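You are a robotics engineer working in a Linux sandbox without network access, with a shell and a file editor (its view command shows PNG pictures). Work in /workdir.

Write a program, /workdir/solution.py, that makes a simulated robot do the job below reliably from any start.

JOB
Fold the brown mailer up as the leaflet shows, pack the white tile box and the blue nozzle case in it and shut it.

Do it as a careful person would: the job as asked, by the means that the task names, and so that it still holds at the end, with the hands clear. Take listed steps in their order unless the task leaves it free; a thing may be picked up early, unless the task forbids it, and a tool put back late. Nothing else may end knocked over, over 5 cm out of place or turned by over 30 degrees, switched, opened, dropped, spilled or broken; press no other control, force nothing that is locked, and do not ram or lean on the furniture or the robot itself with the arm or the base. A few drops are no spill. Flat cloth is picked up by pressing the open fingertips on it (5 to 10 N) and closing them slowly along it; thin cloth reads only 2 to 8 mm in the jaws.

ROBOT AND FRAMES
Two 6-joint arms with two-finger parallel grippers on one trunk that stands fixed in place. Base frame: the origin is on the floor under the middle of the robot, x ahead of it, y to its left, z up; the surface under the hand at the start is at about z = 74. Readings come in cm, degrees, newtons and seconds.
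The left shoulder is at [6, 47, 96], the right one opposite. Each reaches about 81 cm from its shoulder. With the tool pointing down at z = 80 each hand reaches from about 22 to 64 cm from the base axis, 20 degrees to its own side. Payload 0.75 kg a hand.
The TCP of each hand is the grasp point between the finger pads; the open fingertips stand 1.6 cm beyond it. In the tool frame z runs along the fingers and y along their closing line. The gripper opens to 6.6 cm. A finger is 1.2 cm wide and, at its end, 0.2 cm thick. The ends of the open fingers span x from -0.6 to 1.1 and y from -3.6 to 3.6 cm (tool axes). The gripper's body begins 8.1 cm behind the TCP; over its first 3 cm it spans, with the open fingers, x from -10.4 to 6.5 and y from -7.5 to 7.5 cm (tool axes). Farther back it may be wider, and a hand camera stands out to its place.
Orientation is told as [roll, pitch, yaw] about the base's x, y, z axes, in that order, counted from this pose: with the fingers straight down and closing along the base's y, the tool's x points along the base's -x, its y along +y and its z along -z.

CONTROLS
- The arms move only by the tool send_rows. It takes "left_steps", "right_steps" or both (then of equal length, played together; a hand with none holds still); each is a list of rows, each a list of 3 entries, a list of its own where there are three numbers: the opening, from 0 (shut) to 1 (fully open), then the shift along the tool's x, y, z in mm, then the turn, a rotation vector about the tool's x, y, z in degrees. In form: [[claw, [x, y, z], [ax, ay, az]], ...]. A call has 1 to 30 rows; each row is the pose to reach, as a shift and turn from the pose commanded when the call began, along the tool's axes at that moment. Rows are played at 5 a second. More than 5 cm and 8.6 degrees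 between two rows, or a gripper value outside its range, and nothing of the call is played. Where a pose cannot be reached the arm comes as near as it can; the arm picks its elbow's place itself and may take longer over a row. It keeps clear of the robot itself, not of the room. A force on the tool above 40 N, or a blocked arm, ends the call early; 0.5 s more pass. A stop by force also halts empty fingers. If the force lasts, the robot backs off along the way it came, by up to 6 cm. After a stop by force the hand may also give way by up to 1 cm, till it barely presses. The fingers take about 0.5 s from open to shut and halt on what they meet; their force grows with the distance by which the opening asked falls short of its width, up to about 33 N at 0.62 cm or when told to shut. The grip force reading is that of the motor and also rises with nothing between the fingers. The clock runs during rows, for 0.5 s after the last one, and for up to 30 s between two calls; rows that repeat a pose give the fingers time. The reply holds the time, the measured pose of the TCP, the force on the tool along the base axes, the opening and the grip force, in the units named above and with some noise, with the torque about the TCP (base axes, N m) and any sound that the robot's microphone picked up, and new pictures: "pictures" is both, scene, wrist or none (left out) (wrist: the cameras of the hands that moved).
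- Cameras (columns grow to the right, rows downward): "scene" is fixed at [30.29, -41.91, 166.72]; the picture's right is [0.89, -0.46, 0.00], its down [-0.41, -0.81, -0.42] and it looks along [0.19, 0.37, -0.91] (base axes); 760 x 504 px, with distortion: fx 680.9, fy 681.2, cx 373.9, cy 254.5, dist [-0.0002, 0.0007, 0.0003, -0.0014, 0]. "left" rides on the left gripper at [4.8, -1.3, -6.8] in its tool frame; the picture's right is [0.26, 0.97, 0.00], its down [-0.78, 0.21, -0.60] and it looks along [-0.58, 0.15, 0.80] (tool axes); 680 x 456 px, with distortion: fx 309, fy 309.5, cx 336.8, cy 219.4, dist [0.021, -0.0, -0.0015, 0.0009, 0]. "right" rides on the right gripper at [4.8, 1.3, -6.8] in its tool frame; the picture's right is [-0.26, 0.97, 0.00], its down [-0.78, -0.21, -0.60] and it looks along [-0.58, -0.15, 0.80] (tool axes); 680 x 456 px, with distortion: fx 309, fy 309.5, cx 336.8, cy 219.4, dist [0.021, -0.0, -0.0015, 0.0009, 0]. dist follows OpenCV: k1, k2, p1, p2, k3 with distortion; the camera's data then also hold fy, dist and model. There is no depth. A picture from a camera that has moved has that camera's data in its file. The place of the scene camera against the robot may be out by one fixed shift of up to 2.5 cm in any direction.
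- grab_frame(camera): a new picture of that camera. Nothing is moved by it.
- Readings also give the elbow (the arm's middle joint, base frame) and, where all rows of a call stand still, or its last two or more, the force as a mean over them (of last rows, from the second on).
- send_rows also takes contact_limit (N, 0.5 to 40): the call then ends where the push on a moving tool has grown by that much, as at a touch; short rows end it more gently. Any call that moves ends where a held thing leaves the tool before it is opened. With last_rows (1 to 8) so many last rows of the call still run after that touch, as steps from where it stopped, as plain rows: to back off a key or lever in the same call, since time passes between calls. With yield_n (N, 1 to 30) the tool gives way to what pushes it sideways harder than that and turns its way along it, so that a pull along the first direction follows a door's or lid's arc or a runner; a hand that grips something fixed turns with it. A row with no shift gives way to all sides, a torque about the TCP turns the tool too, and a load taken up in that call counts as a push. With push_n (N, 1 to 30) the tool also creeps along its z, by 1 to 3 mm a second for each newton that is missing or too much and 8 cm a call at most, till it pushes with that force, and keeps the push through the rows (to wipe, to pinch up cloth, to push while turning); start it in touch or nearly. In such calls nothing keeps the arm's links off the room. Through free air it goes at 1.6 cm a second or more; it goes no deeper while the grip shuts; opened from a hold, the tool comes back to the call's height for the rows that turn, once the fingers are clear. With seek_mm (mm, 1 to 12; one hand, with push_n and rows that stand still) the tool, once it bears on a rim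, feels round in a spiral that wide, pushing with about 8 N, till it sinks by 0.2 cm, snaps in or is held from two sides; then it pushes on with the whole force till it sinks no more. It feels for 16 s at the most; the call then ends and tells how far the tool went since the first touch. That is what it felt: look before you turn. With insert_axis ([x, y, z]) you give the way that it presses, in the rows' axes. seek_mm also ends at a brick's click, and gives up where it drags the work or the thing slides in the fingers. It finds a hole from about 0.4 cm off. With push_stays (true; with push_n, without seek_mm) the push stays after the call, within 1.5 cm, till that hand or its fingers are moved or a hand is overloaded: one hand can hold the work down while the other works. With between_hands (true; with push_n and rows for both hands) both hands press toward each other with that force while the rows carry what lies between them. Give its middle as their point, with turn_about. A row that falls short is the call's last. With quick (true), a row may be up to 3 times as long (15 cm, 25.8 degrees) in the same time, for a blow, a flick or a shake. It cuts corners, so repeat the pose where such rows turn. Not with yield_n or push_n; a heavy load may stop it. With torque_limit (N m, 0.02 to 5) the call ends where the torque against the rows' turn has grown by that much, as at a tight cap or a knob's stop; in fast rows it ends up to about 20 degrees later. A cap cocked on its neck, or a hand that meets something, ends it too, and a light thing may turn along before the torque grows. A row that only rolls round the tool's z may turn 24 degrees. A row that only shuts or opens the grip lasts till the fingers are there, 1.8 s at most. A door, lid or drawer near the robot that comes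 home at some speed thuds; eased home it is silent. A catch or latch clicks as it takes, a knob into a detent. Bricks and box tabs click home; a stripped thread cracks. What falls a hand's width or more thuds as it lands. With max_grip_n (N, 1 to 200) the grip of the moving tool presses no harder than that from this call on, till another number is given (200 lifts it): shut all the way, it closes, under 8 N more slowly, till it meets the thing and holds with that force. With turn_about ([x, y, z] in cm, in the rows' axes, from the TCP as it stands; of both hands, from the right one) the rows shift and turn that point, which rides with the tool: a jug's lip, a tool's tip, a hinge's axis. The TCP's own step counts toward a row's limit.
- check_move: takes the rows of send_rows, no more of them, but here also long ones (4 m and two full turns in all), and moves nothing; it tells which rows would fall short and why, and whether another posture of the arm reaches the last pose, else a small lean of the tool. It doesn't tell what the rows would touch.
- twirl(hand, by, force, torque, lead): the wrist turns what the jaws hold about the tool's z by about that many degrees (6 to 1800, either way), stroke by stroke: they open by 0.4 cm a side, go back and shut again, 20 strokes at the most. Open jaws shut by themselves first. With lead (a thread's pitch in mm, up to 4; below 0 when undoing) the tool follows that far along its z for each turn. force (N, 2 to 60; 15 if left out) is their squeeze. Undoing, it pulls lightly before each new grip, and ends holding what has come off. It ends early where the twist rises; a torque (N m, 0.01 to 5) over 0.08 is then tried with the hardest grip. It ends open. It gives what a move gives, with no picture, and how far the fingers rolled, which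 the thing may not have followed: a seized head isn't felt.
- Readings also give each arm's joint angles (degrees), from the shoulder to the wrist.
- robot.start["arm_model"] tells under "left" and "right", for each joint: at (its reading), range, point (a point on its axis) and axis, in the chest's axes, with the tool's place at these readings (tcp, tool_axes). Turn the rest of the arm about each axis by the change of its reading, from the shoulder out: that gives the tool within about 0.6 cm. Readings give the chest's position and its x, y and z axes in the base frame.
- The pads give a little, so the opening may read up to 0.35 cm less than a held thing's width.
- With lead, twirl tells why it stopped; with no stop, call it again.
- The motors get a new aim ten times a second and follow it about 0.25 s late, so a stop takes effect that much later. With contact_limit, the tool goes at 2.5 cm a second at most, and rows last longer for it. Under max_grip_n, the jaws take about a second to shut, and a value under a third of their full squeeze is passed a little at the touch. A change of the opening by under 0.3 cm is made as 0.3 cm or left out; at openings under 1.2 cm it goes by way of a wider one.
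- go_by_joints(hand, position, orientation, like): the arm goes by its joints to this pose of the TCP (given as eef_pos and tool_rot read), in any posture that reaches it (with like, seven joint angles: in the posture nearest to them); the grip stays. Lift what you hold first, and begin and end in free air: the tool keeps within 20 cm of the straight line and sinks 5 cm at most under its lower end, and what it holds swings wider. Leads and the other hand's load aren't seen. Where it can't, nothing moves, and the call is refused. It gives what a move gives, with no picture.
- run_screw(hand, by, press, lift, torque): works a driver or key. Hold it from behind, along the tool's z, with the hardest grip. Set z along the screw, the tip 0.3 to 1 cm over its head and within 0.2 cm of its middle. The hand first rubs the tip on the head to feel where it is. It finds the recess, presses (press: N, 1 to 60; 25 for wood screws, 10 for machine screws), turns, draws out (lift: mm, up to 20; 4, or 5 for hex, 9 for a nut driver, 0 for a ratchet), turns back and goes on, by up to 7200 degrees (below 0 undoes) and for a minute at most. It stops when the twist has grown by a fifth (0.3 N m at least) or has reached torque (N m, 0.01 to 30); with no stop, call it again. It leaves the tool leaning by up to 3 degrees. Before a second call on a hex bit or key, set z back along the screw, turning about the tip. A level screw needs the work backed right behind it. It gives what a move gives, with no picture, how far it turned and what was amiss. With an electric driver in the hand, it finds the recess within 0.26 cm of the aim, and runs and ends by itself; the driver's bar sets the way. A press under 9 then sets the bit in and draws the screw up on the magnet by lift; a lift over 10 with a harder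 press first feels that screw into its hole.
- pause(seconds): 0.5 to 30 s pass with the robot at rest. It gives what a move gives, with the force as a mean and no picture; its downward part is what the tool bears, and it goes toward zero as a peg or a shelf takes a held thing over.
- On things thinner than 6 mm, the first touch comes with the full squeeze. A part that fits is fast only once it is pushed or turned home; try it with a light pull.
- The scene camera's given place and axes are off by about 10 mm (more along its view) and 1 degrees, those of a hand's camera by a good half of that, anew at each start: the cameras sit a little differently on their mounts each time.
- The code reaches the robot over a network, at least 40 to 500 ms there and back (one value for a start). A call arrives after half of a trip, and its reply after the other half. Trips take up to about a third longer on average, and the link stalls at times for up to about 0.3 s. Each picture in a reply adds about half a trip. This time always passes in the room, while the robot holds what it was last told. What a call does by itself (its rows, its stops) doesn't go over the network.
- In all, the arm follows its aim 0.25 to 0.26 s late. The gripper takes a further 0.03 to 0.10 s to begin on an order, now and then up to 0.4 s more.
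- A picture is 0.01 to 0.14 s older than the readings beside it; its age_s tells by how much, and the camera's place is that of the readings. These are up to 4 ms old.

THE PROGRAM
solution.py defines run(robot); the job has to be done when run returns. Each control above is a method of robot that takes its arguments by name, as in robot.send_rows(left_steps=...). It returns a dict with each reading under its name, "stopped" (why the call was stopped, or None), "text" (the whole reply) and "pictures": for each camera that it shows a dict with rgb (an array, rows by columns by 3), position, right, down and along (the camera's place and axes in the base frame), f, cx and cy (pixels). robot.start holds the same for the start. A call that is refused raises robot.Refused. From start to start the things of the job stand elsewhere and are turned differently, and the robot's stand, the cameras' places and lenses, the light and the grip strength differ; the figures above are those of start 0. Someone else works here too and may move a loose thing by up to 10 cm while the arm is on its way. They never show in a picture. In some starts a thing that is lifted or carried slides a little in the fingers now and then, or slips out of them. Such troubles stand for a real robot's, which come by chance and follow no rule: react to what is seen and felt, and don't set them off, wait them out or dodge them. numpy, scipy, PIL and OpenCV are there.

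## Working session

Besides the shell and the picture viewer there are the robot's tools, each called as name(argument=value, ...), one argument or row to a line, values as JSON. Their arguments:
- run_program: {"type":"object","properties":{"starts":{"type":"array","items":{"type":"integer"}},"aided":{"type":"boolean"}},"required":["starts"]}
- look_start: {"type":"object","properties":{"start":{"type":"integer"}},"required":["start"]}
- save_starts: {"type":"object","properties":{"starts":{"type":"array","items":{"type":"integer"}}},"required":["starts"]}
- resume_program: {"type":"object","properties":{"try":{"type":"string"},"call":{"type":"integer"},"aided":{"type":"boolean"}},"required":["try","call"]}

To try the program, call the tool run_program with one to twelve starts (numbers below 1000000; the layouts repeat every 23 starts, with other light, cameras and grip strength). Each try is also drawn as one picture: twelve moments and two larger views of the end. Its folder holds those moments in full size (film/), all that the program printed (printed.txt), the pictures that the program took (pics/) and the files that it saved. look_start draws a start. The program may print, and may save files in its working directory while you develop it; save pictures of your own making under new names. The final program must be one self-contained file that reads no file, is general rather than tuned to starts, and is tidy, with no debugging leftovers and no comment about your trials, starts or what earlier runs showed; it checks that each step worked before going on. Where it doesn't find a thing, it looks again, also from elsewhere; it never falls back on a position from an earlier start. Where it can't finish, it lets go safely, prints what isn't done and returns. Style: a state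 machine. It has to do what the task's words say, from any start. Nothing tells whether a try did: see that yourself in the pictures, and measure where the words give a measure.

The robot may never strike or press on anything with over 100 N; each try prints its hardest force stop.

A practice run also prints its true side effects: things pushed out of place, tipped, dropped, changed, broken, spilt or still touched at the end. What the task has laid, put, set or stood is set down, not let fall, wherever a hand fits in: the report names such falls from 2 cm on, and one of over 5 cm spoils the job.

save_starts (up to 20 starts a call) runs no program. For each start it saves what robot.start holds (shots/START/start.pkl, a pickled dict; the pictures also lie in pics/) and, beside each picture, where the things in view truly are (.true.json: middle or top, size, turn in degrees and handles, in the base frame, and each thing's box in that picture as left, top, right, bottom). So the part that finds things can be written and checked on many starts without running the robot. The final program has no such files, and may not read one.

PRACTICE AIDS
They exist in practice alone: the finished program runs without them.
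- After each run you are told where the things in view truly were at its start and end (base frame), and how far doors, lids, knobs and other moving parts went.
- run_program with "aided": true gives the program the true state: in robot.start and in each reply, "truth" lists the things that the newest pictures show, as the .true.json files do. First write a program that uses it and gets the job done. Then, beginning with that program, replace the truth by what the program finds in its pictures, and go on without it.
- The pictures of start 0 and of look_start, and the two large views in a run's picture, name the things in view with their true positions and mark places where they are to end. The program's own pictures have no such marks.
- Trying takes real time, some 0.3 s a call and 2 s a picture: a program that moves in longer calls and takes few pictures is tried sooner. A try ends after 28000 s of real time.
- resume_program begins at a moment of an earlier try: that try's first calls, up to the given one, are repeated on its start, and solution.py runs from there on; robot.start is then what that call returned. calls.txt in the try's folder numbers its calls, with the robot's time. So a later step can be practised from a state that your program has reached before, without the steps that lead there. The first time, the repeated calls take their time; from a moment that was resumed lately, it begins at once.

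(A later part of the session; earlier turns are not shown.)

```bash
cd /workdir; cat src/f_job.py
```

```text
# --------------------------------------------------------------------- job

class State(Enum):
    """The steps of the job in their order; each says what it is to achieve."""
    SURVEY = "find the mailer and the things"
    CLEAR = "make room for the folding"
    CENTRE = "slide the blank between the hands"
    CALIBRATE = "measure the hands against the blank"
    FRONT = "fold the front wall up"
    BACK = "fold the back wall up"
    RIGHT_EARS = "fold the right ears in"
    LEFT_EARS = "fold the left ears in"
    LEFT_SIDE = "fold and lock the left side wall"
    SQUARE = "set the back wall upright"
    RIGHT_SIDE = "fold and lock the right side wall"
    SEAT = "press both side walls home"
    PACK_TILES = "pack the tile box"
    PACK_NOZZLES = "pack the nozzle case"
    CHECK_CONTENTS = "see that both things lie clear of the lid's flaps"
    RIGHT_WING = "bend the lid's right wing"
    LEFT_WING = "bend the lid's left wing"
    TUCK = "bend the tuck flap"
    SHUT = "shut the lid"
    DONE = "leave the hands clear"


ATTEMPTS = 5
# The pose of the mailer that suits both arms best, and the room that the hands need low over the table around it.
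BEST_X = 36.1
HANDS_ROOM = ((-4, 9, 35), (9, 21, 25))
# Azimuth, elevation and roll of the hand for the calibration pictures.
FIRST_VIEWS = ((0, 80, -90), (30, 55, -90), (0, 55, -140), (0, 35, 180), (0, 70, 180), (0, 85, 0))
SECOND_VIEWS = ((0, 85, -40), (0, 50, -90), (45, 50, -90), (40, 50, -150), (0, 20, 180), (0, 55, 150), (0, 70, 180))
# Places on the blank where a fingertip can drag it.
DRAG_POINTS = [(x, y * s) for x, y in ((0, 5), (0, 11.5), (0, 18), (7.7, 5.5), (15, 4), (22, 2)) for s in (1, -1)]


class Job(Bench):
    """The state machine. A step raises Trouble where it has not worked, and is then tried anew."""

    def __init__(self, robot):
        super().__init__(robot)
        self.state = State.SURVEY
        self.attempts = Counter()
        self.clearance = None
        self.parked = {}

    def steps(self):
        """What each state does. A step may give the state to go to; else the next one follows."""
        return {
            State.SURVEY: self.survey,
            State.CLEAR: self.make_room,
            State.CENTRE: self.centre,
            State.CALIBRATE: self.refine_calibration,
            State.FRONT: lambda: self.raise_front("right"),
            State.BACK: lambda: self.raise_back("left"),
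            State.RIGHT_EARS: lambda: self.fold_ears("right"),
            State.LEFT_EARS: lambda: self.fold_ears("left"),
            State.LEFT_SIDE: lambda: self.fold_side("left"),
            State.SQUARE: lambda: self.square_back("left"),
            State.RIGHT_SIDE: lambda: self.fold_side("right"),
            State.SEAT: self.seat_sides,
            State.PACK_TILES: lambda: self.pack(TILES, 2.5),
            State.PACK_NOZZLES: lambda: self.pack(NOZZLES, -2.9),
            State.CHECK_CONTENTS: self.check_contents,
            State.RIGHT_WING: lambda: self.fold_wing("right"),
            State.LEFT_WING: lambda: self.fold_wing("left"),
            State.TUCK: lambda: self.fold_tuck("left"),
            State.SHUT: lambda: self.shut("left"),
        }

    def run(self):
        order, steps = list(State), self.steps()
        while self.state is not State.DONE and self.attempts[self.state] < ATTEMPTS:
            self.attempts[self.state] += 1
            try:
                self.state = steps[self.state]() or order[order.index(self.state) + 1]
            except (Trouble, self.robot.Refused) as trouble:
                print(f"Could not {self.state.value}: {trouble}.")
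                self.let_go()
        with suppress(Trouble, self.robot.Refused):
            self.stand_back(*LOOKOUTS[0])
        if self.state is State.DONE:
            print("The mailer is folded, packed and shut.")
        else:
            print("Not done: " + "; ".join(state.value for state in order[order.index(self.state):-1]) + ".")

    def let_go(self):
        """Free both hands, the holding one last, and see how the mailer has been left."""
        for hand in sorted(SIDE, key=lambda hand: hand == self.holder):
            with suppress(Trouble, self.robot.Refused):
                self.put_back(hand)
            with suppress(Trouble, self.robot.Refused):
                self.withdraw(hand)
        self.holder = None
        if self.workplace:
            doubts = self.mailer.doubt
            doubts.update({crease: max(doubt, 15) for crease, doubt in doubts.items() if doubt > .1})
            with suppress(Trouble, self.robot.Refused):
                self.inspect(*SIDE)

    # Getting ready

    def survey(self):
        for lookout in LOOKOUTS:
            self.stand_back(*lookout)
            blank, scenes = Mailer(vec(36, 0, TABLE), 0), [self.cameras.view("scene")]
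            if blank.search(scenes[0], 40, 180) > .4:
                break
        else:
            raise Trouble("the mailer is not to be seen")
        self.cameras.start_series(blank)
        self.cameras.sight(scenes[0])
        for hand, s in SIDE.items():
            middle = blank.origin + 4 * blank.axes[:, 0]
            target = vec(np.clip(middle[0], 38, 42), s * np.clip(s * middle[1] + 5, -10, 22), TABLE)
            for angles in FIRST_VIEWS:
                key = self.from_base(self.cameras.key(hand, aim(hand, *angles), target, 26))
                if self.posture(hand, key) is not None:
                    self.travel({hand: [key]})
                    self.cameras.sight(self.cameras.view(hand))
            scenes.append(self.cameras.view("scene"))
            self.stand_back(*LOOKOUTS[hand == "right"])
        self.adopt(self.cameras.calibrate())
        scenes.append(self.cameras.view("scene"))
        for view in scenes:
            view.position, view.axes = scenes[-1].position, scenes[-1].axes
        self.find(TILES, NOZZLES)
        self.clearance = TableMap(scenes, self.mailer, self.places.values())
        self.workplace = self.choose_workplace()

    def choose_workplace(self):
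        """The pose near the best one in which the base lies well on the table and the lid runs into nothing."""
        def cost(blank):
            base, *_, lid, tuck = blank.polygons()[:5]
            want = np.r_[3 - self.clearance(base), .5 - self.clearance(np.vstack([lid, tuck]))]
            return 2 * max(0, want.max()) + abs(blank.origin[1])

        return min((Mailer(vec(BEST_X, y, TABLE), 0) for y in range(-3, 2)), key=cost)

    def on_the_way(self, share):
        """The blank after this share of its way to the workplace."""
        goal = self.workplace
        return Mailer(self.origin + share * (goal.origin - self.origin),
                      self.mailer.yaw + share * wrap(goal.yaw - self.mailer.yaw))

    def room_around(self, points):
        """How far points lie from where the blank will slide and the hands will work."""
        way = map(self.on_the_way, np.linspace(0, 1, 11))
        swept = np.vstack([POINTS[::3] @ blank.axes.T + blank.origin for blank in way])
        x, y, _ = ((points - self.workplace.origin) @ self.workplace.axes).T
        return np.min([cKDTree(swept).query(points)[0]]
                      + [np.max([near - x, x - far, np.abs(y) - side], 0) for near, far, side in HANDS_ROOM], 0)

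    def make_room(self):
        if not all(self.places.values()):
            self.find(TILES, NOZZLES)
        for _ in range(4):
            in_the_way = [thing for thing, place in self.places.items() if self.room_around(place.p[None])[0] < 4.5
                          and not (thing in self.parked and norm(place.p - self.parked[thing]) < 3)]
            if not in_the_way:
                return
            self.park(in_the_way[0])
            self.find(TILES, NOZZLES)
        raise Trouble("a thing keeps getting in the way")

    def park(self, thing):
        """Move a thing to the nearest spot where it is out of the way."""
        hand = self.pick(thing)
        key, start = self.key(hand), self.loads[hand][1]
        spots = grid(vec(44, SIDE[hand] * 30), 30, 2, TABLE).reshape(-1, 3)
        room = np.min([self.room_around(spots) - 5.5, self.clearance(spots) - 5.5]
                      + [np.linalg.norm(spots - place.p, axis=1) - 12 for place in self.places.values() if place], 0)
        merit = 8 * np.minimum(room, 0) + np.minimum(room, 2) - np.linalg.norm(spots - start.p, axis=1) / 4
        places = (Place(p, -25 * SIDE[hand]) for p in spots[np.argsort(-merit)] if 28 < p[0] < 57)
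        place = next((place for place in places if self.reaches(hand, place)), None)
        require(place, f"there is no room for the {thing.name}")
        goal = self.from_base(thing_key(hand, place, GRASP_HEIGHT, 0))
        self.go({hand: [shifted(key, 2.6 * EZ), shifted(goal, 2.6 * EZ)]}, step=1.5)
        self.set_down(hand, thing, goal)
        self.parked[thing] = place.p

    def plan_drag(self):
        """Where on the blank each hand presses, and what share of the way they can take it."""
        for share in (1, .6, .3):
            ends = [self.mailer, self.on_the_way(share)]
            usable = {hand: [point for point in DRAG_POINTS if all(self.can_drag(hand, blank, point) for blank in ends)]
                      for hand in SIDE}

            def merit(pair):
                left, right = vec(*pair[0], 0), vec(*pair[1], 0)
                apart = min((blank.axes @ (left - right))[1] for blank in ends)
                return min(apart, 22) - .3 * norm((left + right) / 2 - 2 * EX) if apart > 12 else -np.inf

            pairs = [(left, right) for left in usable["left"] for right in usable["right"]]
            if pairs and max(map(merit, pairs)) > -np.inf:
                return dict(zip(SIDE, max(pairs, key=merit))), share
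        raise Trouble("the hands cannot both reach the blank")

    def can_drag(self, hand, blank, point):
        p = blank.origin + blank.axes @ vec(*point, 0)
        return p[0] > 27 and self.posture(hand, self.drag_key(hand, blank, point, -2)) is not None

    def drag_key(self, hand, blank, point, height=0, force=ZERO):
        p = blank.origin + blank.axes @ vec(*point, CARD + height)
        return self.from_base(Key(p, aim(hand, 0, 68, 180), 0, force))

    def centre(self):
        for tolerance in (.8, .8, 1, 1.3, 1.6, 2, 2):
            if self.look(shift=1) > 3:
                return State.CLEAR
            if self.strayed() < tolerance:
                return None
            points, share = self.plan_drag()
            self.travel({hand: [self.drag_key(hand, self.mailer, points[hand], 5)] for hand in SIDE})
            if self.look() > 1.5:
                return State.CLEAR
            down = ((1, ZERO), (0, ZERO), (0, -6 * EZ))
            self.go({hand: [self.drag_key(hand, self.mailer, points[hand], *stage) for stage in down] for hand in SIDE},
                    step=1.2)
            way, paths = [self.on_the_way(u) for u in np.linspace(0, share, 5)], {}
            for hand, point in points.items():
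                paths[hand] = [self.drag_key(hand, b, point, 0, -6 * EZ + 2 * unit(
                    b.origin - a.origin + (b.axes - a.axes) @ vec(*point, 0))) for a, b in zip(way, way[1:])]
            self.go(paths, dwell=1)
            self.go({hand: [self.drag_key(hand, way[-1], points[hand], height) for height in (0, 5)] for hand in SIDE},
                    step=2)
            self.adopt(way[-1])
        raise Trouble("the blank does not stay where it is put")

    def refine_calibration(self):
        self.cameras.start_series(self.mailer)
        sightings = Counter()
        for angles in SECOND_VIEWS:
            self.travel({hand: [self.cameras.key(hand, aim(hand, *angles), vec(3, 11 * s, 0), 23)]
                         for hand, s in SIDE.items()})
            for hand in SIDE:
                sightings[hand] += self.cameras.sight(self.cameras.view(hand))
        require(min(sightings.values()) >= 3, "a hand's camera does not show the blank well")
        self.travel({hand: [self.vantage(hand)] for hand in SIDE})
        for camera in ("scene", *SIDE):
            self.cameras.sight(self.cameras.view(camera))
        self.adopt(self.cameras.calibrate())

    # Front and back wall

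    def raise_front(self, hand):
        """One hand holds the base down. The other lifts the wall's edge by friction, then gets under it."""
        other, s = OTHER[hand], SIDE[hand]
        prying = leaning(-10, aim(hand, 0, 70, 180))
        # Friction holds only while the blank stands still, so the first hold is in line with the push.
        in_line = Key(vec(1.6, 4.2 * s, 5), leaning(16, aim(other, 0, 56, 180)), 0)
        aside = Key(vec(.8, -.5 * s, 4), aim(other, 0, 65, 180), 0)
        over_edge = Key(vec(-7.5, 8 * s, 5 + 6 * sin(self.mailer["front"])), prying, 1)
        flat = self.mailer["front"] < 5
        self.travel({other: [in_line if flat else aside], hand: [over_edge]})
        require(self.look() < 1, "the blank has been moved")
        if flat:
            if self.strayed() > 2.5:
                return State.CENTRE
            self.press_base(other, in_line)
            for depth in (-.1, .05, -.2):
                self.pry(hand, prying, 0, 33, depth)
                self.mailer.expect("front", 8, 6)
                self.look(hand)
                if self.mailer["front"] > 5:
                    break
            else:
                raise Trouble("its edge stays on the table")
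            self.lift(other, 3 * EZ)
        self.press_base(other, aside)
        self.look(hand)
        self.pry(hand, prying, self.mailer["front"], 85)
        self.mailer.expect("front", 40, 25)
        self.go(self.braced(hand, [wall_key(hand, 86, .3, height=4.2), wall_key(hand, 88, .2)]), step=.4)
        self.pinch_wall(hand, 88)
        self.lift(other, vec(0, -5 * s, 7))
        return None

    def pry(self, hand, R, start, end, depth=0):
        """Swing the front wall up with one pad pressed against its edge, aiming this deep into the table."""
        hinge, length = vec(-4.64, 4.8 * SIDE[hand], 0), 6.06
        beyond = min(1.3, 1.3 * length * sin(start))

        def outward(angle):
            return vec(-cos(angle), 0, sin(angle))

        def force(angle):
            lift = np.clip((angle - start - 4) / 4, 0, 2.5)
            return -np.interp(angle, (15, 60), (7, 3.2)) * outward(angle) + lift * outward(angle + 90)

        def key(angle, gap=0, rise=0, push=ZERO, grip=1):
            at = finger_key(hinge + length * outward(angle) + beyond * R[:, 2] + vec(-gap, 0, rise), R, grip, -EX, push)
            return shifted(at, max(0, finger_key(rise * EZ, R, grip, -EX).p[2] - at.p[2]) * EZ)

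        self.go({hand: [key(start, .8, 2.5), key(start, .6, 1)]}, step=2)
        self.settle(hand)
        self.go({hand: [key(start, .5, rise) for rise in (.6, .3, -depth)]})
        self.go(self.braced(hand, [key(start, gap, -depth) for gap in (.25, 0)]
                            + [key(start, 0, -depth, share * force(start)) for share in (.25, .5, .75, 1)]))
< truncated lines 303-478 >
... self.mailer.expect(crease, 90, .01)

    def roll_side(self, hand, outer, top, inner):
        """Raise the outer wall and roll the inner wall over the ears."""
        s = SIDE[hand]
        # The angles of the three creases, the hand's elevation and opening, and where it touches the inner wall.
        stages = [(25, 15, 0, 45, 0, 3.5), (55, 18, 0, 45, 0, 3), (90, 20, 5, 45, 0, 2.5), (90, 20, 5, 45, .85, 2.5),
                  (90, 50, 10, 50, .9, 2.5), (90, 85, 10, 58, .85, 2.8), (90, 90, 40, 68, .7, 3.5),
                  (90, 80, 80, 75, .4, 3.6)]
        if outer < 15:
            under = [Key(vec(.45, s * y, z), aim(hand, 0, 45, -90), 0) for y, z in ((23, 7), (23, .7), (19.2, .7))]
            self.travel({hand: under[:1]})
            self.go({hand: under[1:2]}, step=2)
            self.slip_under(hand, under[2], 8)
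        else:
            behind = flap_key(hand, outer, top, inner, 45, 0, 2.5, 1.5)
            self.travel({hand: [shifted(behind, vec(0, 3 * s, 3))]})
            self.go({hand: [behind]}, step=1)
        for stage in stages[0 if outer < 15 else 1:]:
            holding = self.held(87 if stage[0] < 90 else 90, press=12)
            self.go({hand: [flap_key(hand, *stage)], self.holder: [holding]}, step=.6)

    def gather_side(self, hand, outer):
        """Take a side that has been rolled and has sprung back between the fingers again."""
        behind = outer_key(hand, outer, 30, 1, 2)
        self.travel({hand: [shifted(behind, vec(0, 4 * SIDE[hand], 2))]})
        self.go({hand: [behind], self.holder: [self.held(press=12)]}, step=1.5)
        stages = ((outer, 30, 1), (max(outer, 75), 38, 1), (90, 45, 1), (90, 60, .85), (90, 70, .65), (90, 76, .4))
        self.go({hand: [outer_key(hand, *stage) for stage in stages]}, step=.5, turn=4)

    def latch(self, hand):
        """Squeeze the double wall and rock it, which works the inner wall down. Tells whether the tab clicked."""
        s, clicks = SIDE[hand], self.clicks

        def rock(*stages):
            for elevation, grip in stages:
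                key = Key(vec(.45, s * (7.9 if elevation > 85 else 7.6), 2.9), aim(hand, 0, elevation, -90), grip)
                self.go({hand: [key]}, turn=3, dwell=1, max_grip_n=25)

        rock((88, 0))
        for _ in range(4):
            if self.clicks > clicks:
                break
            outward = ((88, .3), (78, .33), (78, 0)) if self.arms[hand].width < 1.15 else ((80, 0), (72, 0))
            rock(*outward, (84, 0), (93, 0))
        self.go({hand: [Key(vec(.45, s * 8, 2.9), aim(hand, 0, 90, -90), .45)]}, dwell=2)
        self.lift(hand, 6.5 * EZ)
        return self.clicks > clicks

    def bear_on_sides(self, hands, elevation):
        """Press on top of side walls with the shut fingertips. Gives the keys at which they touch."""
        tops = {hand: pad_key(vec(0, 7.85 * SIDE[hand], 6.35), aim(hand, 0, elevation, -90)) for hand in hands}
        self.travel({hand: [shifted(top, 4 * EZ)] for hand, top in tops.items()})
        self.go({hand: [shifted(top, .9 * EZ)] for hand, top in tops.items()}, step=2)
        self.settle(*hands)
        self.go({hand: [top, top._replace(force=-12 * EZ)] for hand, top in tops.items()}, dwell=1)
        return tops

    def seat(self, *hands):
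        """Press side walls down, so that their tabs are right home."""
        self.go({hand: [top, shifted(top, 5 * EZ)] for hand, top in self.bear_on_sides(hands, 74).items()}, step=2)

    def square_back(self, hand):
        self.take_wall(OTHER[hand])
        if self.mailer["back"] < 82:
            self.push_back_home(hand)
            self.inspect(hand)
        if self.mailer["back"] < 82:
            self.mailer.expect("back", 80, 12)
            self.look(hand)
        require(self.mailer["back"] >= 82, "it has sprung back")
        self.seat(hand)

    def push_back_home(self, hand):
        """Push the back wall against the finished side wall by a wing of the lid. Rocking frees an ear that jams."""
        back, slope, wing = self.wing_state(hand)
        wing += 5
        grip = self.take_wing(hand, back, slope, wing)

        def push(*stages):
            for angle, force in stages:
                key = wing_key(hand, angle, 20, wing, 0, vec(-force, 0, -.2 * force), **grip)
                self.go(self.braced(hand, [key]), step=.4, dwell=1)

        self.go({self.holder: [self.held(press=15)]})
        self.mailer.expect("back", 80, 12)
        push(*(stage for stage in ((back + 6, 1), (70, 2)) if stage[0] > back))
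        for easing in (2.5, 0, 0, 0, 0):
            push((77, easing), (83, 3), (88, 3.5), (92, 5))
            gave_way = self.lag(hand)[0] > .1
            push((92, 8))
            if gave_way:
                break
        rest = wing_key(hand, 88, 45, wing, 0, **grip)
        self.go(self.braced(hand, [wing_key(hand, 90, 20, wing, 0, **grip), rest, rest._replace(grip=.4)]))
        self.go({hand: [wing_key(hand, 88, 45, wing, .4, x=13.8, y=15)], self.holder: [self.held(press=10)]}, step=2)
        self.mailer.expect("back", 87, 10)

    def seat_sides(self):
        self.leave_wall()
        self.travel({hand: [self.vantage(hand)] for hand in SIDE})
        self.look(*SIDE)
        self.seat(*SIDE)
        self.inspect(*SIDE)

    # Packing

    def spot_inside(self, thing):
        self.places[thing] = self.spot_thing(thing, (*SIDE, "scene"), self.origin, 9, TABLE + CARD)

    def lies_inside(self, thing):
        """Whether a thing lies on the base, clear of where the lid's flaps go."""
        place = self.places.get(thing)
        if not place:
            return False
        p, R = self.local(place.p, rot(place.yaw * EZ))
        x, y = np.abs(R[:2, :2]) @ (thing.length / 2, thing.width / 2)
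        return -4.15 < p[0] - x and p[0] + x < 4.9 and abs(p[1]) + y < 6.2

    def pack(self, thing, y):
        if not self.places[thing]:
            self.find(thing)
        hand = "left" if y > 0 else "right"
        lies = self.axes.T @ (self.places[thing].p - self.origin)
        if abs(lies[0]) > 4.6 or abs(lies[1]) > 8:
            self.carry_in(thing, y)
        elif not self.lies_inside(thing):
            self.bear_on_sides([OTHER[hand]], 62)
            self.slide(hand, thing, [pad_key(vec(*p, CARD + thing.height), aim(hand, 0, 80, 180))
                                     for p in (lies[:2], (.4, y))])
            self.lift(OTHER[hand], 5 * EZ)
        self.inspect(*SIDE)
        self.spot_inside(thing)
        require(self.lies_inside(thing), "it does not lie well in the mailer")

    def check_contents(self):
        """Packing one thing may have moved the other."""
        for thing, state in ((TILES, State.PACK_TILES), (NOZZLES, State.PACK_NOZZLES)):
            self.spot_inside(thing)
            if not self.lies_inside(thing):
                return state
        return None

    def carry_in(self, thing, y):
        """Bring a thing low over the table to the mailer's side, and over the wall."""
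        hand = self.pick(thing)

        def key(x, y, height):
            place = Place(self.origin + self.axes @ vec(x, y, 0), self.mailer.yaw)
            return self.from_base(thing_key(hand, place, height, 0))

        beside = 22 * SIDE[hand]
        self.go({hand: [shifted(self.key(hand), 2 * EZ), key(0, beside, 2.5)]}, step=1.5)
        self.check_grip(hand, thing)
        self.look(OTHER[hand])
        self.go({hand: [key(0, .8 * beside, 8.5), key(.4, y, 8.5)]}, step=2)
        self.look(OTHER[hand])
        self.set_down(hand, thing, key(.4, y, CARD + GRASP_HEIGHT))

    # The lid

    def fold_wing(self, hand):
        self.take_wall(OTHER[hand])
        self.inspect(hand)
        if self.mailer[hand + " wing"] < 45:
            self.bend_wing(hand)
            self.inspect(hand)
            require(self.mailer[hand + " wing"] > 40, "it has sprung back")
        if self.mailer[hand + " wing"] < 82:
            self.flatten_wing(hand)
            self.inspect(hand)
            require(self.mailer[hand + " wing"] > 78, "it has sprung back")

    def bend_wing(self, hand):
        """Take a wing from the lid's edge and turn it past the right angle."""
        s, (back, slope, wing) = SIDE[hand], self.wing_state(hand)

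        def key(slope, wing, grip=0, gap=0):
            Q, t = wing_pose(hand, back, slope - back, wing)
            slant = np.interp(wing, (30, 115), (first_slant, 30))
            R = tool(-Q[:, 0] * cos(slant) - s * Q[:, 1] * sin(slant), s * Q[:, 1])
            return pad_key(Q @ vec(15.8, s * 9.9, CARD / 2) + t - gap * R[:, 2], R, grip)

        for first_slant in (34, 42, 50, 58):
            if self.posture(hand, shifted(key(slope, wing, .5, 4), .7 * EX)) is not None:
                break
        self.travel({hand: [shifted(key(slope, wing, .5, 4), vec(0, 3 * s, 3)), key(slope, wing, .5, 4)]})
        self.go({hand: [key(slope, wing, .5), key(slope, wing, .2)]}, step=1.5)
        self.pinch(hand, key(slope, wing), 33)
        self.mailer.expect(hand + " wing", 58, 15)
        turning = [key(np.interp(a, (wing, 100), (slope, 68)), a) for a in (30, 50, 70, 90, 105, 112, 120) if a > wing]
        self.go({hand: [k for k in turning if self.posture(hand, shifted(k, .7 * EX)) is not None]}, dwell=1)
        self.go({hand: [key(62, 90), key(54, 60), key(54, 60, .3)]})
        self.go({hand: [key(54, 60, .3, 4.5)]}, step=2)

    def flatten_wing(self, hand):
        """Squeeze a bent wing flat on the lid, so that it springs back no farther than square."""
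        s = SIDE[hand]
        Q, t = fold(self.mailer.angles)["lid"]

        def key(y, front, rear):
            p = Q @ vec(15.9, s * y, (front + rear) / 2) + t
            return pad_key(p, tool(-s * Q[:, 1], -Q[:, 0]), (front - rear) / 6.6)

        def swung(angle, rear):
            return key(7.2 + 3.6 * cos(angle), 3.6 * sin(angle) + .3, rear)

        self.travel({hand: [shifted(key(14, 3.4, -1.2), vec(0, 2 * s, 4)), key(14, 3.4, -1.2)]})
        self.go({hand: [key(9.5, 3.4, -1.2)]}, step=1.5, max_grip_n=20)
        self.mailer.expect(hand + " wing", 90, 12)
        self.go({hand: [swung(75, -1.1), swung(95, -1), swung(115, -.5), swung(135, -.1), swung(155, 0)]})
        self.go({hand: [key(3.6, CARD, CARD)]}, dwell=2)
        self.go({hand: [swung(150, -.5), swung(120, -.9), swung(90, -1), key(12, 3.9, -1)]}, step=1.2)
        self.go({hand: [shifted(key(16, 3.9, -1), 4 * EZ)]}, step=3)

    def place_backstop(self, hand, *cameras):
        self.travel({hand: [backstop_key(hand, 2.2, 7.5)]})
        self.look(*cameras)
        self.go({hand: [backstop_key(hand, 1.2)]}, step=2)
        self.go({hand: [backstop_key(hand)]}, dwell=1)

    def fold_tuck(self, hand):
        """Bring the lid half over by the tuck flap and crease the flap there, against the other hand."""
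        other = OTHER[hand]
        lid, tuck = self.mailer["back"] + self.mailer["lid"] - 90, self.mailer["tuck"]
        if lid < -15:
            self.take_wall(other)
        self.travel({hand: [tuck_key(hand, lid, tuck, .5, y=12)]})
        self.go({hand: [tuck_key(hand, lid, tuck, .5), tuck_key(hand, lid, tuck, .2)]}, step=1.5)
        self.pinch(hand, tuck_key(hand, lid, tuck), 25)
        self.mailer.expect("tuck", 45, 20)
        if self.holder:
            self.go({hand: [tuck_key(hand, -40, angle) for angle in (20, 40, 60, 85) if angle > tuck]}, dwell=1)
            self.leave_wall()
            self.travel({other: [self.vantage(other)]})
        self.mailer.expect("lid", 0, 20)
        stages = ((-20, 85, 2), (0, 85, 3), (15, 80, 3), (28, 75, 2.5), (36, 75, 2), (42, 85, 2))
        self.go({hand: [tuck_key(hand, a, b, 0, -press * EZ) for a, b, press in stages if a > min(lid, 40)]})
        self.mailer.expect("lid", 47, 5)
        self.mailer.expect("tuck", 75, 8)
        self.look(other)
        self.place_backstop(other)
        creasing = tuck_key(hand, 42, 102, 0, vec(2.3, 0, -1.5))
        self.go({hand: [creasing], other: [backstop_key(other, push=1.8)]}, dwell=1)
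        self.go({hand: [tuck_key(hand, 22, 55), tuck_key(hand, 18, 52, .25)], other: [backstop_key(other)]}, dwell=1)
        self.go({hand: [tuck_key(hand, 16, 52, .25, y=12)]}, step=1.5)
        self.mailer.expect("lid", 11, 10)
        self.mailer.expect("tuck", 52, 10)
        self.inspect(hand)
        require(self.mailer["tuck"] > 35, "it has sprung back")

    def lead_tuck_in(self, hand):
        """Lead the tuck flap in behind the front wall with one finger, till the other finger bears on the lid."""
        other, s = OTHER[hand], SIDE[hand]
        if norm(self.key(other).p - backstop_key(other).p) > 3:
            self.place_backstop(other, hand)
        lid, tuck = self.mailer["back"] + self.mailer["lid"] - 90, self.mailer["tuck"]
        above = guide_key(hand, lid, tuck, 12, 1, 2.5)
        self.travel({hand: [shifted(above, vec(0, 9 * s, 2)), above]})
        self.go({hand: [guide_key(hand, lid, tuck, 12, 1, .6)]}, step=1.5)
        self.settle(hand)
        self.mailer.expect("lid", 55, 20)
        self.mailer.expect("tuck", 65, 20)
        # The angles of lid and tuck flap, and the hand's lean and opening.
        stages = ((22, 54, 12, 1), (31, 58, 12, 1), (38, 63, 12, 1), (43, 70, 12, 1), (46, 78, 13, 1), (48, 88, 15, 1),
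                  (49, 98, 17, 1), (50, 108, 20, .9), (52, 113, 21, .8), (56, 113, 21, .8), (60, 111, 21, .8))
        for stage in stages:
            if sum(stage[:2]) > lid + tuck:
                key = guide_key(hand, *stage, force=guide_force(*stage[:2]))
                self.go({hand: [key], other: [backstop_key(other, push=.8 * key.force[0])]}, step=.4, dwell=1)
        self.go({hand: [lid_key(hand, 61, 18, .8, 3.5)]}, step=.4, dwell=1)
        self.go({hand: [lid_key(hand, 62, 12, 1, 4)], other: [backstop_key(other)]}, step=.3, turn=3, dwell=1)
        self.go({other: [backstop_key(other, 2), backstop_key(other, 2.7, 7)]}, step=1.5)

    def shut(self, hand):
        """Press the lid home, then see from low down that it stays level with the walls."""
        if self.mailer["back"] + self.mailer["lid"] < 152:
            self.lead_tuck_in(hand)
        else:
            self.travel({hand: [shifted(lid_key(hand, 66, 0, 1, 0), 3 * EZ)]})
        for angle, lean, press in ((66, 0, 4.5), (75, -8, 5), (84, -10, 6), (91, -10, 8), (92, -10, 12)):
            self.go({hand: [lid_key(hand, angle, lean, 1, press)]}, step=.4, turn=4, dwell=1)
        pressed_to = self.at(hand)[2]
        self.lift(hand, 8 * EZ)
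        flaps = ("tuck", "left wing", "right wing")
        for crease in ("lid", *flaps):
            self.mailer.expect(crease, 90, 25)
        self.inspect(*SIDE, elevation=34)
        require(pressed_to < 7.2, "it does not go all the way down")
        require(self.mailer["back"] + self.mailer["lid"] > 173, "it has sprung open")
        require(min(self.mailer[flap] for flap in flaps) > 60, "a flap has stayed outside")


def run(robot):
    Job(robot).run()
```

```bash
cd /workdir; sed -n 300,482p src/f_job.py
```

```text
        self.go({hand: [key(start, .5, rise) for rise in (.6, .3, -depth)]})
        self.go(self.braced(hand, [key(start, gap, -depth) for gap in (.25, 0)]
                            + [key(start, 0, -depth, share * force(start)) for share in (.25, .5, .75, 1)]))
        angles = start + np.degrees(np.r_[.15:1.1:.15, 1.3:9:.3] / length)
        angles = angles[angles <= max(end, start + 2)]
        self.go(self.braced(hand, [key(a, push=force(a), grip=np.interp(a, (50, 85), (1, .5))) for a in angles]))
        if end < 80:
            last = angles[-1]
            self.go(self.braced(hand, [key(last, push=force(last) / 2), key(last), key(last, .5), key(last, 1.2)]))

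    def wing_state(self, hand):
        return self.mailer["back"], self.mailer["back"] + self.mailer["lid"], self.mailer[hand + " wing"]

    def take_wing(self, hand, back, slope, wing):
        """Pinch a wing that stands off the table, tilting it to this angle. Tells where on it the fingers are."""
        def key(grip, y=9):
            return wing_key(hand, *self.wing_state(hand), grip, y=y)._replace(R=wing_key(hand, back, slope, wing, 0).R)

        self.travel({hand: [shifted(key(.6, 15), 2 * EZ)]})
        self.go({hand: [key(.6, 13.5), key(.6), key(.2)]}, step=1.5)
        self.pinch(hand, wing_key(hand, back, slope, wing, 0))
        return self.grip_on_wing(hand, back, slope, wing)

    def grip_on_wing(self, hand, back, slope, wing):
        R, t = wing_pose(hand, back, slope - back, wing)
        x, y, _ = R.T @ (self.at(hand) - t)
        return {"x": x, "y": abs(y)}

    def raise_back(self, hand):
        """Draw the back wall well past upright by a wing of the lid, so that it stays up."""
        other, s = OTHER[hand], SIDE[hand]
        pressing = Key(vec(-2.7, 1.5 * s, 8), leaning(-10, aim(other, 0, 68, 180)), 0)
        flat = self.mailer["back"] < 12
        if flat:
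            under = [finger_key(vec(15, s * y, z), wing_key(hand, 0, 0, 42, 0).R, .5, -EZ)
                     for y, z in ((14.5, 5), (14, .7), (10.3, .7))]
            self.take_wall(other)
            self.travel({hand: under[:2]})
            self.slip_under(hand, under[2], 10)
            self.go({other: [self.held(100, press=6), self.held(130, press=6)]}, dwell=1)
            self.go({other: [self.held(90, press=4), self.held(72), self.held(72, .35)]}, dwell=1)
            self.go({other: [self.held(72, .35, height=8), pressing]}, step=2)
            self.holder = None
            self.mailer.expect("front", 68, 4)
            self.mailer.expect(hand + " wing", 8, 4)
            self.mailer.expect("back", 2, 2)
            self.mailer.expect("lid", 0, 2)
            self.look()
        else:
            self.travel({other: [shifted(pressing, 2 * EZ)]})
        # The pinch jerks the blank, so the other hand bears down hard only after it.
        self.press_base(other, pressing, 6)
        start = self.mailer["back"]
        if flat:
            self.go({hand: [wing_key(hand, 4, 4, 38, .4, x=13.8, y=8.2)]})
            self.pinch(hand, wing_key(hand, 3, 3, 38, 0, x=13.8, y=8.2), 33)
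            grip = self.grip_on_wing(hand, 1, 3, 38)
        else:
            grip = self.take_wing(hand, *self.wing_state(hand)[:2], 34)
        require(grip["y"] < 10.2, "the fingers have not got far enough onto the wing")
        self.go({other: [self.key(other)._replace(force=-13 * EZ)]})

        def path(back):
            along, across = vec(cos(back), 0, sin(back)), vec(-sin(back), 0, cos(back))
            force = (np.interp(back, (3, 15, 40, 65, 110, 150), (0, 2, 2.5, 3.8, 4.2, 6)) * across
                     - np.interp(back, (6, 30), (0, 2.5)) * along)
            slope = np.interp(back, (0, 25, 45, 70, 120, 158), (0, 24, 34, 36, 44, 56))
            return wing_key(hand, back, slope, np.interp(back, (6, 45, 110, 158), (38, 30, 27, 30)), 0, force, **grip)

        for crease, angle, doubt in (("back", 45, 20), ("lid", -30, 15), (hand + " wing", 17, 5)):
            self.mailer.expect(crease, angle, doubt)
        self.follow(hand, path, [angle for angle in (18, 35, 50, 65, 82, 99, 116, 134, 152) if angle > start + 5])
        rest = wing_key(hand, 80, 34, 25, 0, **grip)
        easing = [wing_key(hand, 125, 46, 27, 0, -2 * EZ, **grip), wing_key(hand, 100, 38, 25, 0, -EZ, **grip)]
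        self.go(self.braced(hand, easing + [rest, rest._replace(grip=.4)]), step=1)
        self.go({hand: [wing_key(hand, 80, 34, 25, .4, x=13.8, y=14)]}, step=2)
        self.lift(other, 8 * EZ)
        self.mailer.expect("back", 68, 12)
        self.mailer.expect("lid", -44, 8)
        for side in SIDE:
            self.mailer.expect(side + " back ear", -14, 10)
        self.inspect(*SIDE)
        require(self.mailer["back"] > 56, "it has sprung back")

    def slip_under(self, hand, key, tilt):
        """The holding hand tips the mailer, so that the other can get a finger under its far side."""
        self.go({self.holder: [self.held(), self.held(tilt=tilt)]}, turn=3)
        self.go({hand: [key]})
        self.go({self.holder: [self.held(), self.held(88, press=13)]}, turn=3)

    def follow(self, hand, path, marks):
        """Go along a path from mark to mark, pushing the harder the more the hand trails."""
        push = 0
        for mark in marks:
            key, ahead = path(mark), unit(path(mark + .5).p - path(mark - .5).p)
            for _ in range(3):
                self.go(self.braced(hand, [key._replace(force=key.force + push * ahead)]), step=.6)
                behind = self.lag(hand) @ ahead
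                push = np.clip(push + 1.2 * behind, -2, 4)
                if behind < .7:
                    break

    # Ears and side walls

    def fold_ears(self, hand):
        self.take_wall(OTHER[hand])
        for _ in range(3):
            if self.mailer[hand + " back ear"] < 35:
                self.fold_back_ear(hand)
            if self.mailer[hand + " front ear"] < 55:
                self.flatten_ear(hand, "front")
            self.inspect(hand)
            if self.mailer[hand + " back ear"] >= 35 and self.mailer[hand + " front ear"] >= 55:
                return
        raise Trouble("an ear still stands out")

    def fold_back_ear(self, hand):
        """Push a back ear round from the side, low enough for the fingers to pass under the lid's wing."""
        ear, R, rest = hand + " back ear", aim(hand, 0, 38, -90), self.mailer["back"]

        def key(angle, back, along=3, gap=0, push=0):
            x = np.interp(back, (55, 75), (7.5, 6.9))
            p, n = spot({"back": back, ear: angle}, ear, x, (8 + along) * SIDE[hand], -.1 - gap)
            p = p - .45 * n
            return pad_key(vec(*p[:2], max(p[2], 1.3)), R, 0, push * n)

        start = min(self.mailer[ear], 0) - 5
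        first, last = key(start, rest, 3.6, 1.2 - 1.8 * sin(start)), key(70, rest, gap=1.5)
        self.travel({hand: [shifted(first, -4 * R[:, 2])]})
        self.go({hand: [first]}, step=1.5)
        self.mailer.expect(ear, 58, 32)
        self.go({hand: [key(start + 10, rest, 3.2), key(20, 80, push=1), key(50, 80, push=1.2),
                        key(90, 78, 2.7, push=1.2), key(130, 70, 3.2, push=1.2)]})
        if norm(self.lag(hand)) > 2:
            self.mailer.expect(ear, 15, 25)
        self.go({hand: [key(95, rest, 2.8), last, shifted(last, -3 * R[:, 2])]}, step=1.5)
        self.mailer.expect("back", min(rest, 63), 10)

    def flatten_ear(self, hand, wall):
        """From above, push an ear of an upright wall nearly flat on it, so that it springs back to about square."""
        ear, s = f"{hand} {wall} ear", 1 if wall == "back" else -1
        R = leaning(-24 if wall == "back" else 8, aim(hand, 0, 72, -90))

        def key(angle, gap=0, rise=0, push=0):
            p, n = spot({wall: 90, ear: angle}, ear, 8.4 * s, 11 * SIDE[hand], -.1 - gap)
            return pad_key(p - .55 * n + rise * EZ, R, 0, push * n)

        start = max(-5, min(self.mailer[ear] - 25, 40))
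        self.travel({hand: [key(start, .8, 4.5)]})
        self.go({hand: [key(start, .8)]}, step=2)
        self.mailer.expect(ear, 82, 12 if start > 0 else 28)
        sweep = [key(angle, push=np.interp(angle, (110, 170), (0, 3))) for angle in range(10, 171, 20) if angle > start]
        self.go(self.braced(hand, sweep), dwell=1)
        self.go(self.braced(hand, [key(150), key(130), key(130, rise=4.5)]), step=1.5)

    def fold_side(self, hand):
        creases = [f"{hand} {name}" for name in ("outer", "top", "inner")]
        self.take_wall(OTHER[hand])
        if self.mailer[creases[0]] < 15 and self.mailer["back"] > 78:
            self.flatten_ear(hand, "back")
        for _ in range(2):
            outer, top, inner = (self.mailer[crease] for crease in creases)
            for crease, angle in zip(creases, (50, 45, 40)):
                self.mailer.expect(crease, angle, 20)
            if top + inner < 50:
                self.roll_side(hand, outer, top, inner)
            else:
                self.gather_side(hand, outer)
            clicked = self.latch(hand)
            for crease, angle in zip(creases, (90, 85, 95) if clicked else (54, 50, 50)):
                self.mailer.expect(crease, angle, 4 if clicked else 18)
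            self.inspect(hand)
            outer, top, inner = (self.mailer[crease] for crease in creases)
            if outer > 80 and top + inner > 150:
                break
        else:
            raise Trouble("its tab has not caught")
        for crease in creases + [hand + " front ear", hand + " back ear"]:
            self.mailer.expect(crease, 90, .01)

    def roll_side(self, hand, outer, top, inner):
        """Raise the outer wall and roll the inner wall over the ears."""
        s = SIDE[hand]
```

```bash
cd /workdir; cat src/e_bench.py
```

```text
# -------------------------------------------------------------------- keys
# Where a hand has to be to work on a panel, in the mailer's frame.

def leaning(angle, R):
    """Tool axes with the wrist swung toward the lid."""
    return rot(angle * EY) @ R


def wall_key(hand, angle=90, grip=0, press=0, height=3.7, tilt=0, y=4.8):
    """The fingers astride the front wall; a tilt raises the far side of the mailer."""
    s = SIDE[hand]
    edge, tilted = 8.33 * s * EY, rot(-s * tilt * EX)
    p = vec(-4.64, y * s, CARD / 2) + rot((angle - 90) * EY) @ (height * EZ)
    R = leaning(max(angle, 83) - 90, aim(hand, 0, 70, 180))
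    return Key(edge + tilted @ (p - edge), tilted @ R, grip, -press * EZ)


def wing_pose(hand, back, lid, wing):
    return fold({"back": back, "lid": lid, hand + " wing": wing})[hand + " wing"]


def wing_key(hand, back, slope, wing, grip, force=ZERO, x=14.5, y=9):
    """The fingers astride a wing, from its tip. Slope is the lid's angle to the table."""
    R, t = wing_pose(hand, back, slope - back, wing)
    return Key(R @ vec(x, SIDE[hand] * y, CARD / 2) + t, tool(-SIDE[hand] * R[:, 1], -R[:, 0]), grip, force)


def flap_key(hand, outer, top, inner, elevation, grip, along, gap=.1):
    """The upper finger against the outside of an inner side wall."""
    s = SIDE[hand]
    angles = {hand + " outer": outer, hand + " top": top, hand + " inner": inner}
    p = spot(angles, hand + " inner", 0, s * (15.1 + along), -gap)[0]
    return finger_key(p, aim(hand, 0, elevation, -90), grip, vec(0, -s * sin(elevation), cos(elevation)))


def outer_key(hand, outer, elevation, grip, gap=.1):
    """The lower finger against an outer side wall."""
    s = SIDE[hand]
    p = spot({hand + " outer": outer}, hand + " outer", 0, s * 11.2, -gap)[0]
    return finger_key(p, aim(hand, 0, elevation, -90), grip, vec(0, s * sin(elevation), -cos(elevation)))


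def tuck_key(hand, lid, tuck, grip=0, force=ZERO, y=5.2):
    """The fingers astride the tuck flap, from its end."""
    R, t = fold({"back": 90, "lid": lid, "tuck": tuck})["tuck"]
    return pad_key(R @ vec(22.6, SIDE[hand] * y, CARD / 2) + t, tool(-SIDE[hand] * R[:, 1], R[:, 0]), grip, force)


def backstop_key(hand, gap=0, rise=0, push=0):
    """Two open fingers behind the back wall."""
    R = aim(hand, 0, 56, -90)
    R = rot(21 * R[:, 1] * np.sign(R[1, 1])) @ R
    return Key(vec(4.8 + gap, .6 * SIDE[hand], 4 + rise) - R[:, 0], R, .8, -push * EX)


def guide_key(hand, lid, tuck, lean, grip, gap=0, force=ZERO):
    """The open hand over the lid's edge with its front finger on the tuck flap."""
    p = spot({"back": 90, "lid": lid, "tuck": tuck}, "tuck", 23.9, .8 * SIDE[hand], -gap)[0]
    return finger_key(p + .2 * EZ, leaning(-lean, aim(hand, 0, 66, 180)), grip, -EX, force)


def guide_force(lid, tuck):
    """The force on the tuck flap that balances the springs of both creases."""
    tuck_moment, lid_moment = (.25 * m for m in (min(tuck - 48, .415 * tuck + 7), .415 * lid + 7))
    across = max(0, tuck_moment / 4.2)
    along = (across * (4.2 + 8.95 * cos(tuck)) - lid_moment) / (8.95 * sin(tuck))
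    a = lid + tuck
    return (across * vec(-cos(a), 0, -sin(a)) + along * vec(sin(a), 0, -cos(a))) * [.5, 1, .7]


def lid_key(hand, lid, lean, grip, press):
    """The open hand over the lid's edge with its rear finger on the lid."""
    p = spot({"back": 90, "lid": lid}, "lid", 14.85, .8 * SIDE[hand])[0]
    return finger_key(p + .2 * EZ, leaning(-lean, aim(hand, 0, 66, 180)), grip, EX, -press * EZ)


def thing_key(hand, place, height, grip, slant=0):
    """The fingers astride a thing, in the base frame. Coming down at a slant keeps it in the camera's view."""
    turn = rot((wrap(place.yaw + 40 * SIDE[hand], 180) - 40 * SIDE[hand]) * EZ)
    return pad_key(place.p + height * turn @ vec(-slant, 0, 1), turn @ leaning(-10, tool(-EZ, -EX)), grip)


# ------------------------------------------------------------------- bench

GRASP_HEIGHT = .4
SLANT = .36
# A hand that takes a thing any nearer than this would meet the robot's trunk.
NEAREST_X = 26.5
# Where the hands wait, by turns, while the table is searched.
LOOKOUTS = ((28, 32), (44, 32), (34, 16))


class Bench(Rig):
    """Keeps track of the mailer and the things, and has the skills that several steps share."""

    def __init__(self, robot):
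        super().__init__(robot)
        self.cameras = Cameras(self)
        self.mailer = None
        self.places = {}
        self.loads = {}
        self.workplace = None
        self.holder = None
        self.grip_frame = None

    # Looking

    def adopt(self, mailer):
        self.mailer, self.origin, self.axes = mailer, mailer.origin, mailer.axes

    def look(self, *hands, shift=.6, turn=3):
        """Update the mailer from the scene camera and these hands' cameras. Tells how far it has moved."""
        views = [self.cameras.view(camera) for camera in ("scene", *hands)]
        known, creep = self.mailer, 3
        known.doubt = {crease: np.hypot(doubt, creep) if doubt > .1 else doubt for crease, doubt in known.doubt.items()}
        seen = known.observe(views, shift, turn)
        if max(map(seen.misfit, views)) > 6:
            moved = copy.copy(known)
            moved.search(views[0], 14, 30)
            moved.doubt = {crease: max(doubt, 12) if doubt > .1 else doubt for crease, doubt in known.doubt.items()}
            seen = max(seen, moved.observe(views, 1, 4), key=lambda mailer: mailer.cover(views))
        require(seen.misfit(views[0]) < 60, "the mailer does not look as it should")
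        seen.doubt = {crease: np.clip(doubt, 1, 8) if known.doubt[crease] > .1 else .01
                      for crease, doubt in seen.doubt.items()}
        self.adopt(seen)
        return norm(seen.origin - known.origin) + abs(wrap(seen.yaw - known.yaw)) / 6

    def vantage(self, hand, elevation=52):
        """The key from which a hand sees the mailer from the side."""
        return self.cameras.key(hand, aim(hand, 40, elevation, -90), vec(3, 2 * SIDE[hand], 4), 29)

    def inspect(self, *hands, elevation=52):
        self.travel({hand: [self.vantage(hand, elevation)] for hand in hands})
        return self.look(*hands)

    def stand_back(self, x, y):
        self.travel({hand: [self.from_base(Key(vec(x, y * s, TABLE + 26), aim(hand, 0, 78, -90), 1))]
                     for hand, s in SIDE.items()})

    # Holding the mailer

    def pinch(self, hand, key, force=30):
        """Shut the fingers at a key, and make sure that there is card between them."""
        self.go({hand: [key]}, dwell=2, max_grip_n=force)
        require(self.arms[hand].width > .1, "the fingers missed the card")

    def press_base(self, hand, above, force=13):
        """Hold the mailer down with the shut fingertips, straight below a key."""
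        key = above._replace(p=vec(*above.p[:2], CARD + max(0, -above.R[2, 0])))
        self.go({hand: [shifted(key, 3 * EZ)]}, step=3.5)
        self.go({hand: [shifted(key, .9 * EZ), key, key._replace(force=-force * EZ)]}, step=1.2)

    def braced(self, hand, keys):
        """Paths for both hands, with the other one bearing what this one pushes sideways."""
        still = self.key(OTHER[hand])
        bearing = [still._replace(force=vec(*-.9 * key.force[:2], still.force[2])) for key in keys]
        return {hand: keys, OTHER[hand]: bearing}

    def held(self, *arguments, **options):
        """A wall key for the hand that holds the mailer, which goes by where it took hold."""
        key, (origin, axes) = wall_key(self.holder, *arguments, **options), self.grip_frame
        return self.from_base(key._replace(p=origin + axes @ key.p, R=axes @ key.R))

    def pinch_wall(self, hand, angle):
        self.pinch(hand, wall_key(hand, angle), 25)
        self.go({hand: [wall_key(hand, angle, press=4), wall_key(hand, press=10)]})
        self.mailer.expect("front", 90, 1)
        self.leave_wall()
        self.holder, self.grip_frame = hand, (self.origin, self.axes)

    def take_wall(self, hand):
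        """Hold the mailer by its front wall with this hand alone, and slide it back if it has strayed."""
        if self.holder != hand:
            for _ in range(3):
                angle = np.clip(self.mailer["front"], 60, 90)
                self.travel({hand: [wall_key(hand, angle, .5, height=9.5)]})
                if self.look() < 1:
                    break
            astride = [wall_key(hand, angle, .5, height=8), wall_key(hand, angle, .5), wall_key(hand, angle, .2)]
            self.go({hand: astride}, step=1.5)
            self.pinch_wall(hand, angle)
        if self.strayed() > 2:
            origin, axes = self.grip_frame
            turn = self.workplace.axes @ self.axes.T
            self.go({hand: [self.held(press=1)]})
            self.grip_frame = self.workplace.origin + turn @ (origin - self.origin), turn @ axes
            self.go({hand: [self.held(press=1), self.held(press=10)]}, turn=3)
            shift = self.workplace.origin - self.origin
            self.adopt(self.mailer.changed(np.r_[shift, rotvec(turn), np.zeros(len(CREASES))]))
            self.look()

    def leave_wall(self, angle=90):
        if self.holder:
            hand = self.holder
            self.go({hand: [self.held(angle), self.held(angle, .4)]}, dwell=2)
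            self.go({hand: [self.held(angle, .4, height=8.5), self.held(angle, .4, height=10, y=10)]}, step=2)
            self.holder = None

    def strayed(self):
        return norm(self.origin - self.workplace.origin) + abs(wrap(self.mailer.yaw - self.workplace.yaw)) / 4

    def withdraw(self, hand):
        """Let go of whatever a hand holds and draw it out the way its fingers point."""
        arm = self.arms[hand]
        arm.goal, arm.force = arm.measured.copy(), ZERO
        key = self.key(hand)._replace(grip=min(1, (arm.width + 1) / 6.6))
        back = -key.R[:, 2] * np.clip(20 - key.p[2], 0, 6)
        self.go({hand: [key]}, dwell=2)
        self.go({hand: [shifted(key, back), shifted(key, back + max(0, 12 - (key.p + back)[2]) * EZ)]}, step=1.5)

    # Handling the things

    def spot_thing(self, thing, cameras, middle, reach, base=TABLE):
        for camera in cameras:
            for place in find_thing(thing, self.cameras.view(camera), middle, reach, base):
                return place
        return None

    def find(self, *things):
        """Search the table for things, with the hands here and there."""
        self.places.update(dict.fromkeys(things))
        for lookout in LOOKOUTS:
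            self.stand_back(*lookout)
            for view in map(self.cameras.view, ("scene", *SIDE)):
                for thing in things:
                    seen = find_thing(thing, view, vec(42, 0, TABLE), 62, TABLE)
                    self.places[thing] = self.places[thing] or next((at for at in seen if 15 < at.p[0] < 72), None)
                if all(map(self.places.get, things)):
                    return
        missing = " and ".join(f"the {thing.name}" for thing in things if not self.places[thing])
        raise Trouble(f"{missing} cannot be seen")

    def reaches(self, hand, place):
        keys = (self.from_base(thing_key(hand, place, height, 1, SLANT)) for height in (0, 12))
        return place.p[0] > NEAREST_X and all(self.posture(hand, key) is not None for key in keys)

    def slide(self, hand, thing, keys):
        """Slide a thing along keys with the fingertips on top of it, unless it is no longer there."""
        place, force = self.places[thing], -4 * EZ + unit(keys[-1].p - keys[0].p)
        self.travel({hand: [shifted(keys[0], 8 * EZ)]})
        seen = self.spot_thing(thing, (hand, "scene"), place.p, 14, place.p[2])
        self.places[thing] = None
        if not seen or norm(seen.p - place.p) < 1.2:
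            self.go({hand: [shifted(keys[0], 1.5 * EZ), keys[0]] + [key._replace(force=force) for key in keys]})
            self.lift(hand, 8 * EZ)

    def pull_away(self, hand, thing):
        """Slide a thing that lies too near the trunk out onto the table."""
        x, y, _ = self.places[thing].p
        R = leaning(25, tool(-EZ, -EX))
        self.slide(hand, thing, [self.from_base(pad_key(vec(x, y, TABLE + thing.height), R))
                                 for x in np.linspace(max(x, 18.5), NEAREST_X + 3, 4)])

    def pull_nearer(self, hand, thing):
        """Slide a thing that lies too far off toward the shoulder; the farther out, the more the hand leans."""
        near = vec(*self.arms[hand].shoulder[:2], TABLE + thing.height)
        away = (self.places[thing].p - near) * [1, 1, 0]

        def key(distance):
            R = leaning(-np.interp(distance, (56, 64, 70, 75), (18, 26, 36, 52)), tool(-EZ, -EX))
            return self.from_base(pad_key(near + distance * unit(away), rot(heading(away) * EZ) @ R))

        self.slide(hand, thing, [key(d) for d in np.linspace(norm(away) - .5, min(norm(away) - 3.5, 55.5), 4)])

    def pick(self, thing):
        """Take a thing by its long sides, looking again on the way down. Gives the hand that holds it."""
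        for _ in range(6):
            if not self.places[thing]:
                self.find(thing)
            place = self.places[thing]
            hand = "left" if place.p[1] > self.workplace.origin[1] else "right"
            if not self.reaches(hand, place):
                pull = self.pull_nearer if place.p[0] > NEAREST_X else self.pull_away
                pull(hand, thing)
                continue
            self.travel({hand: [self.from_base(thing_key(hand, place, 12, 1, SLANT))]})
            for height, drift in ((6, 3), (3.5, 1), (GRASP_HEIGHT, 1)):
                seen = self.places[thing] = self.spot_thing(thing, (hand, "scene"), place.p, 14)
                if not seen or norm(seen.p - place.p) > drift or not self.reaches(hand, seen):
                    self.lift(hand, max(0, 12 - self.key(hand).p[2]) * EZ)
                    break
                place = seen
                key = self.from_base(thing_key(hand, place, height, 1, SLANT * (height > 1)))
                self.go({hand: [shifted(key, 2.5 * EZ), key]}, step=1.2 if height < 1 else 2)
                if height == 3.5:
                    self.settle(hand)
            else:
                self.places[thing], self.loads[hand] = None, (thing, place)
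                require(self.at(hand)[2] < 1.2, f"a finger came down on the {thing.name}")
                self.go({hand: [key._replace(grip=0)]}, dwell=2, max_grip_n=12)
                self.check_grip(hand, thing)
                return hand
        raise Trouble(f"the {thing.name} could not be picked up")

    def put_back(self, hand):
        """If a hand still carries a thing, lower it where it was taken up."""
        if hand in self.loads:
            thing, place = self.loads.pop(hand)
            self.check_grip(hand, thing)
            key, goal = self.key(hand), self.from_base(thing_key(hand, place, GRASP_HEIGHT, 0))
            height = 8.5 if abs(key.p[1]) < 20 else key.p[2]
            self.go({hand: [k._replace(p=vec(*k.p[:2], height)) for k in (key, goal)] + [goal]}, step=1.2, dwell=1)

    def check_grip(self, hand, thing):
        require(abs(self.arms[hand].width - thing.width) < .6, f"the {thing.name} is not in the hand")

    def set_down(self, hand, thing, key):
        """Lower a thing that hangs over its place, allowing for how it sits in the fingers."""
        self.check_grip(hand, thing)
        p, R = self.arms[hand].tip(self.arms[hand].measured)
        between = p + .45 * R[:, 0]
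        seen = self.spot_thing(thing, (hand,), between, 3, between[2] - GRASP_HEIGHT)
        if seen:
            key = shifted(key, self.axes.T @ (between - seen.p) * [1, 1, 0])
        self.go({hand: [key._replace(p=vec(*key.p[:2], self.key(hand).p[2]))]})
        self.settle(hand)
        self.go({hand: [shifted(key, 1.5 * EZ)]}, step=1.5)
        self.go({hand: [key]}, step=.5, dwell=1)
        # Fingers that open at a stroke flick what lies beside them.
        opening = [key._replace(grip=(thing.width + more) / 6.6) for more in np.repeat((-.15, .2, .55), 2)]
        self.go({hand: opening}, dwell=1)
        del self.loads[hand]
        self.go({hand: [shifted(opening[-1], 11 * EZ)]}, step=2)
```

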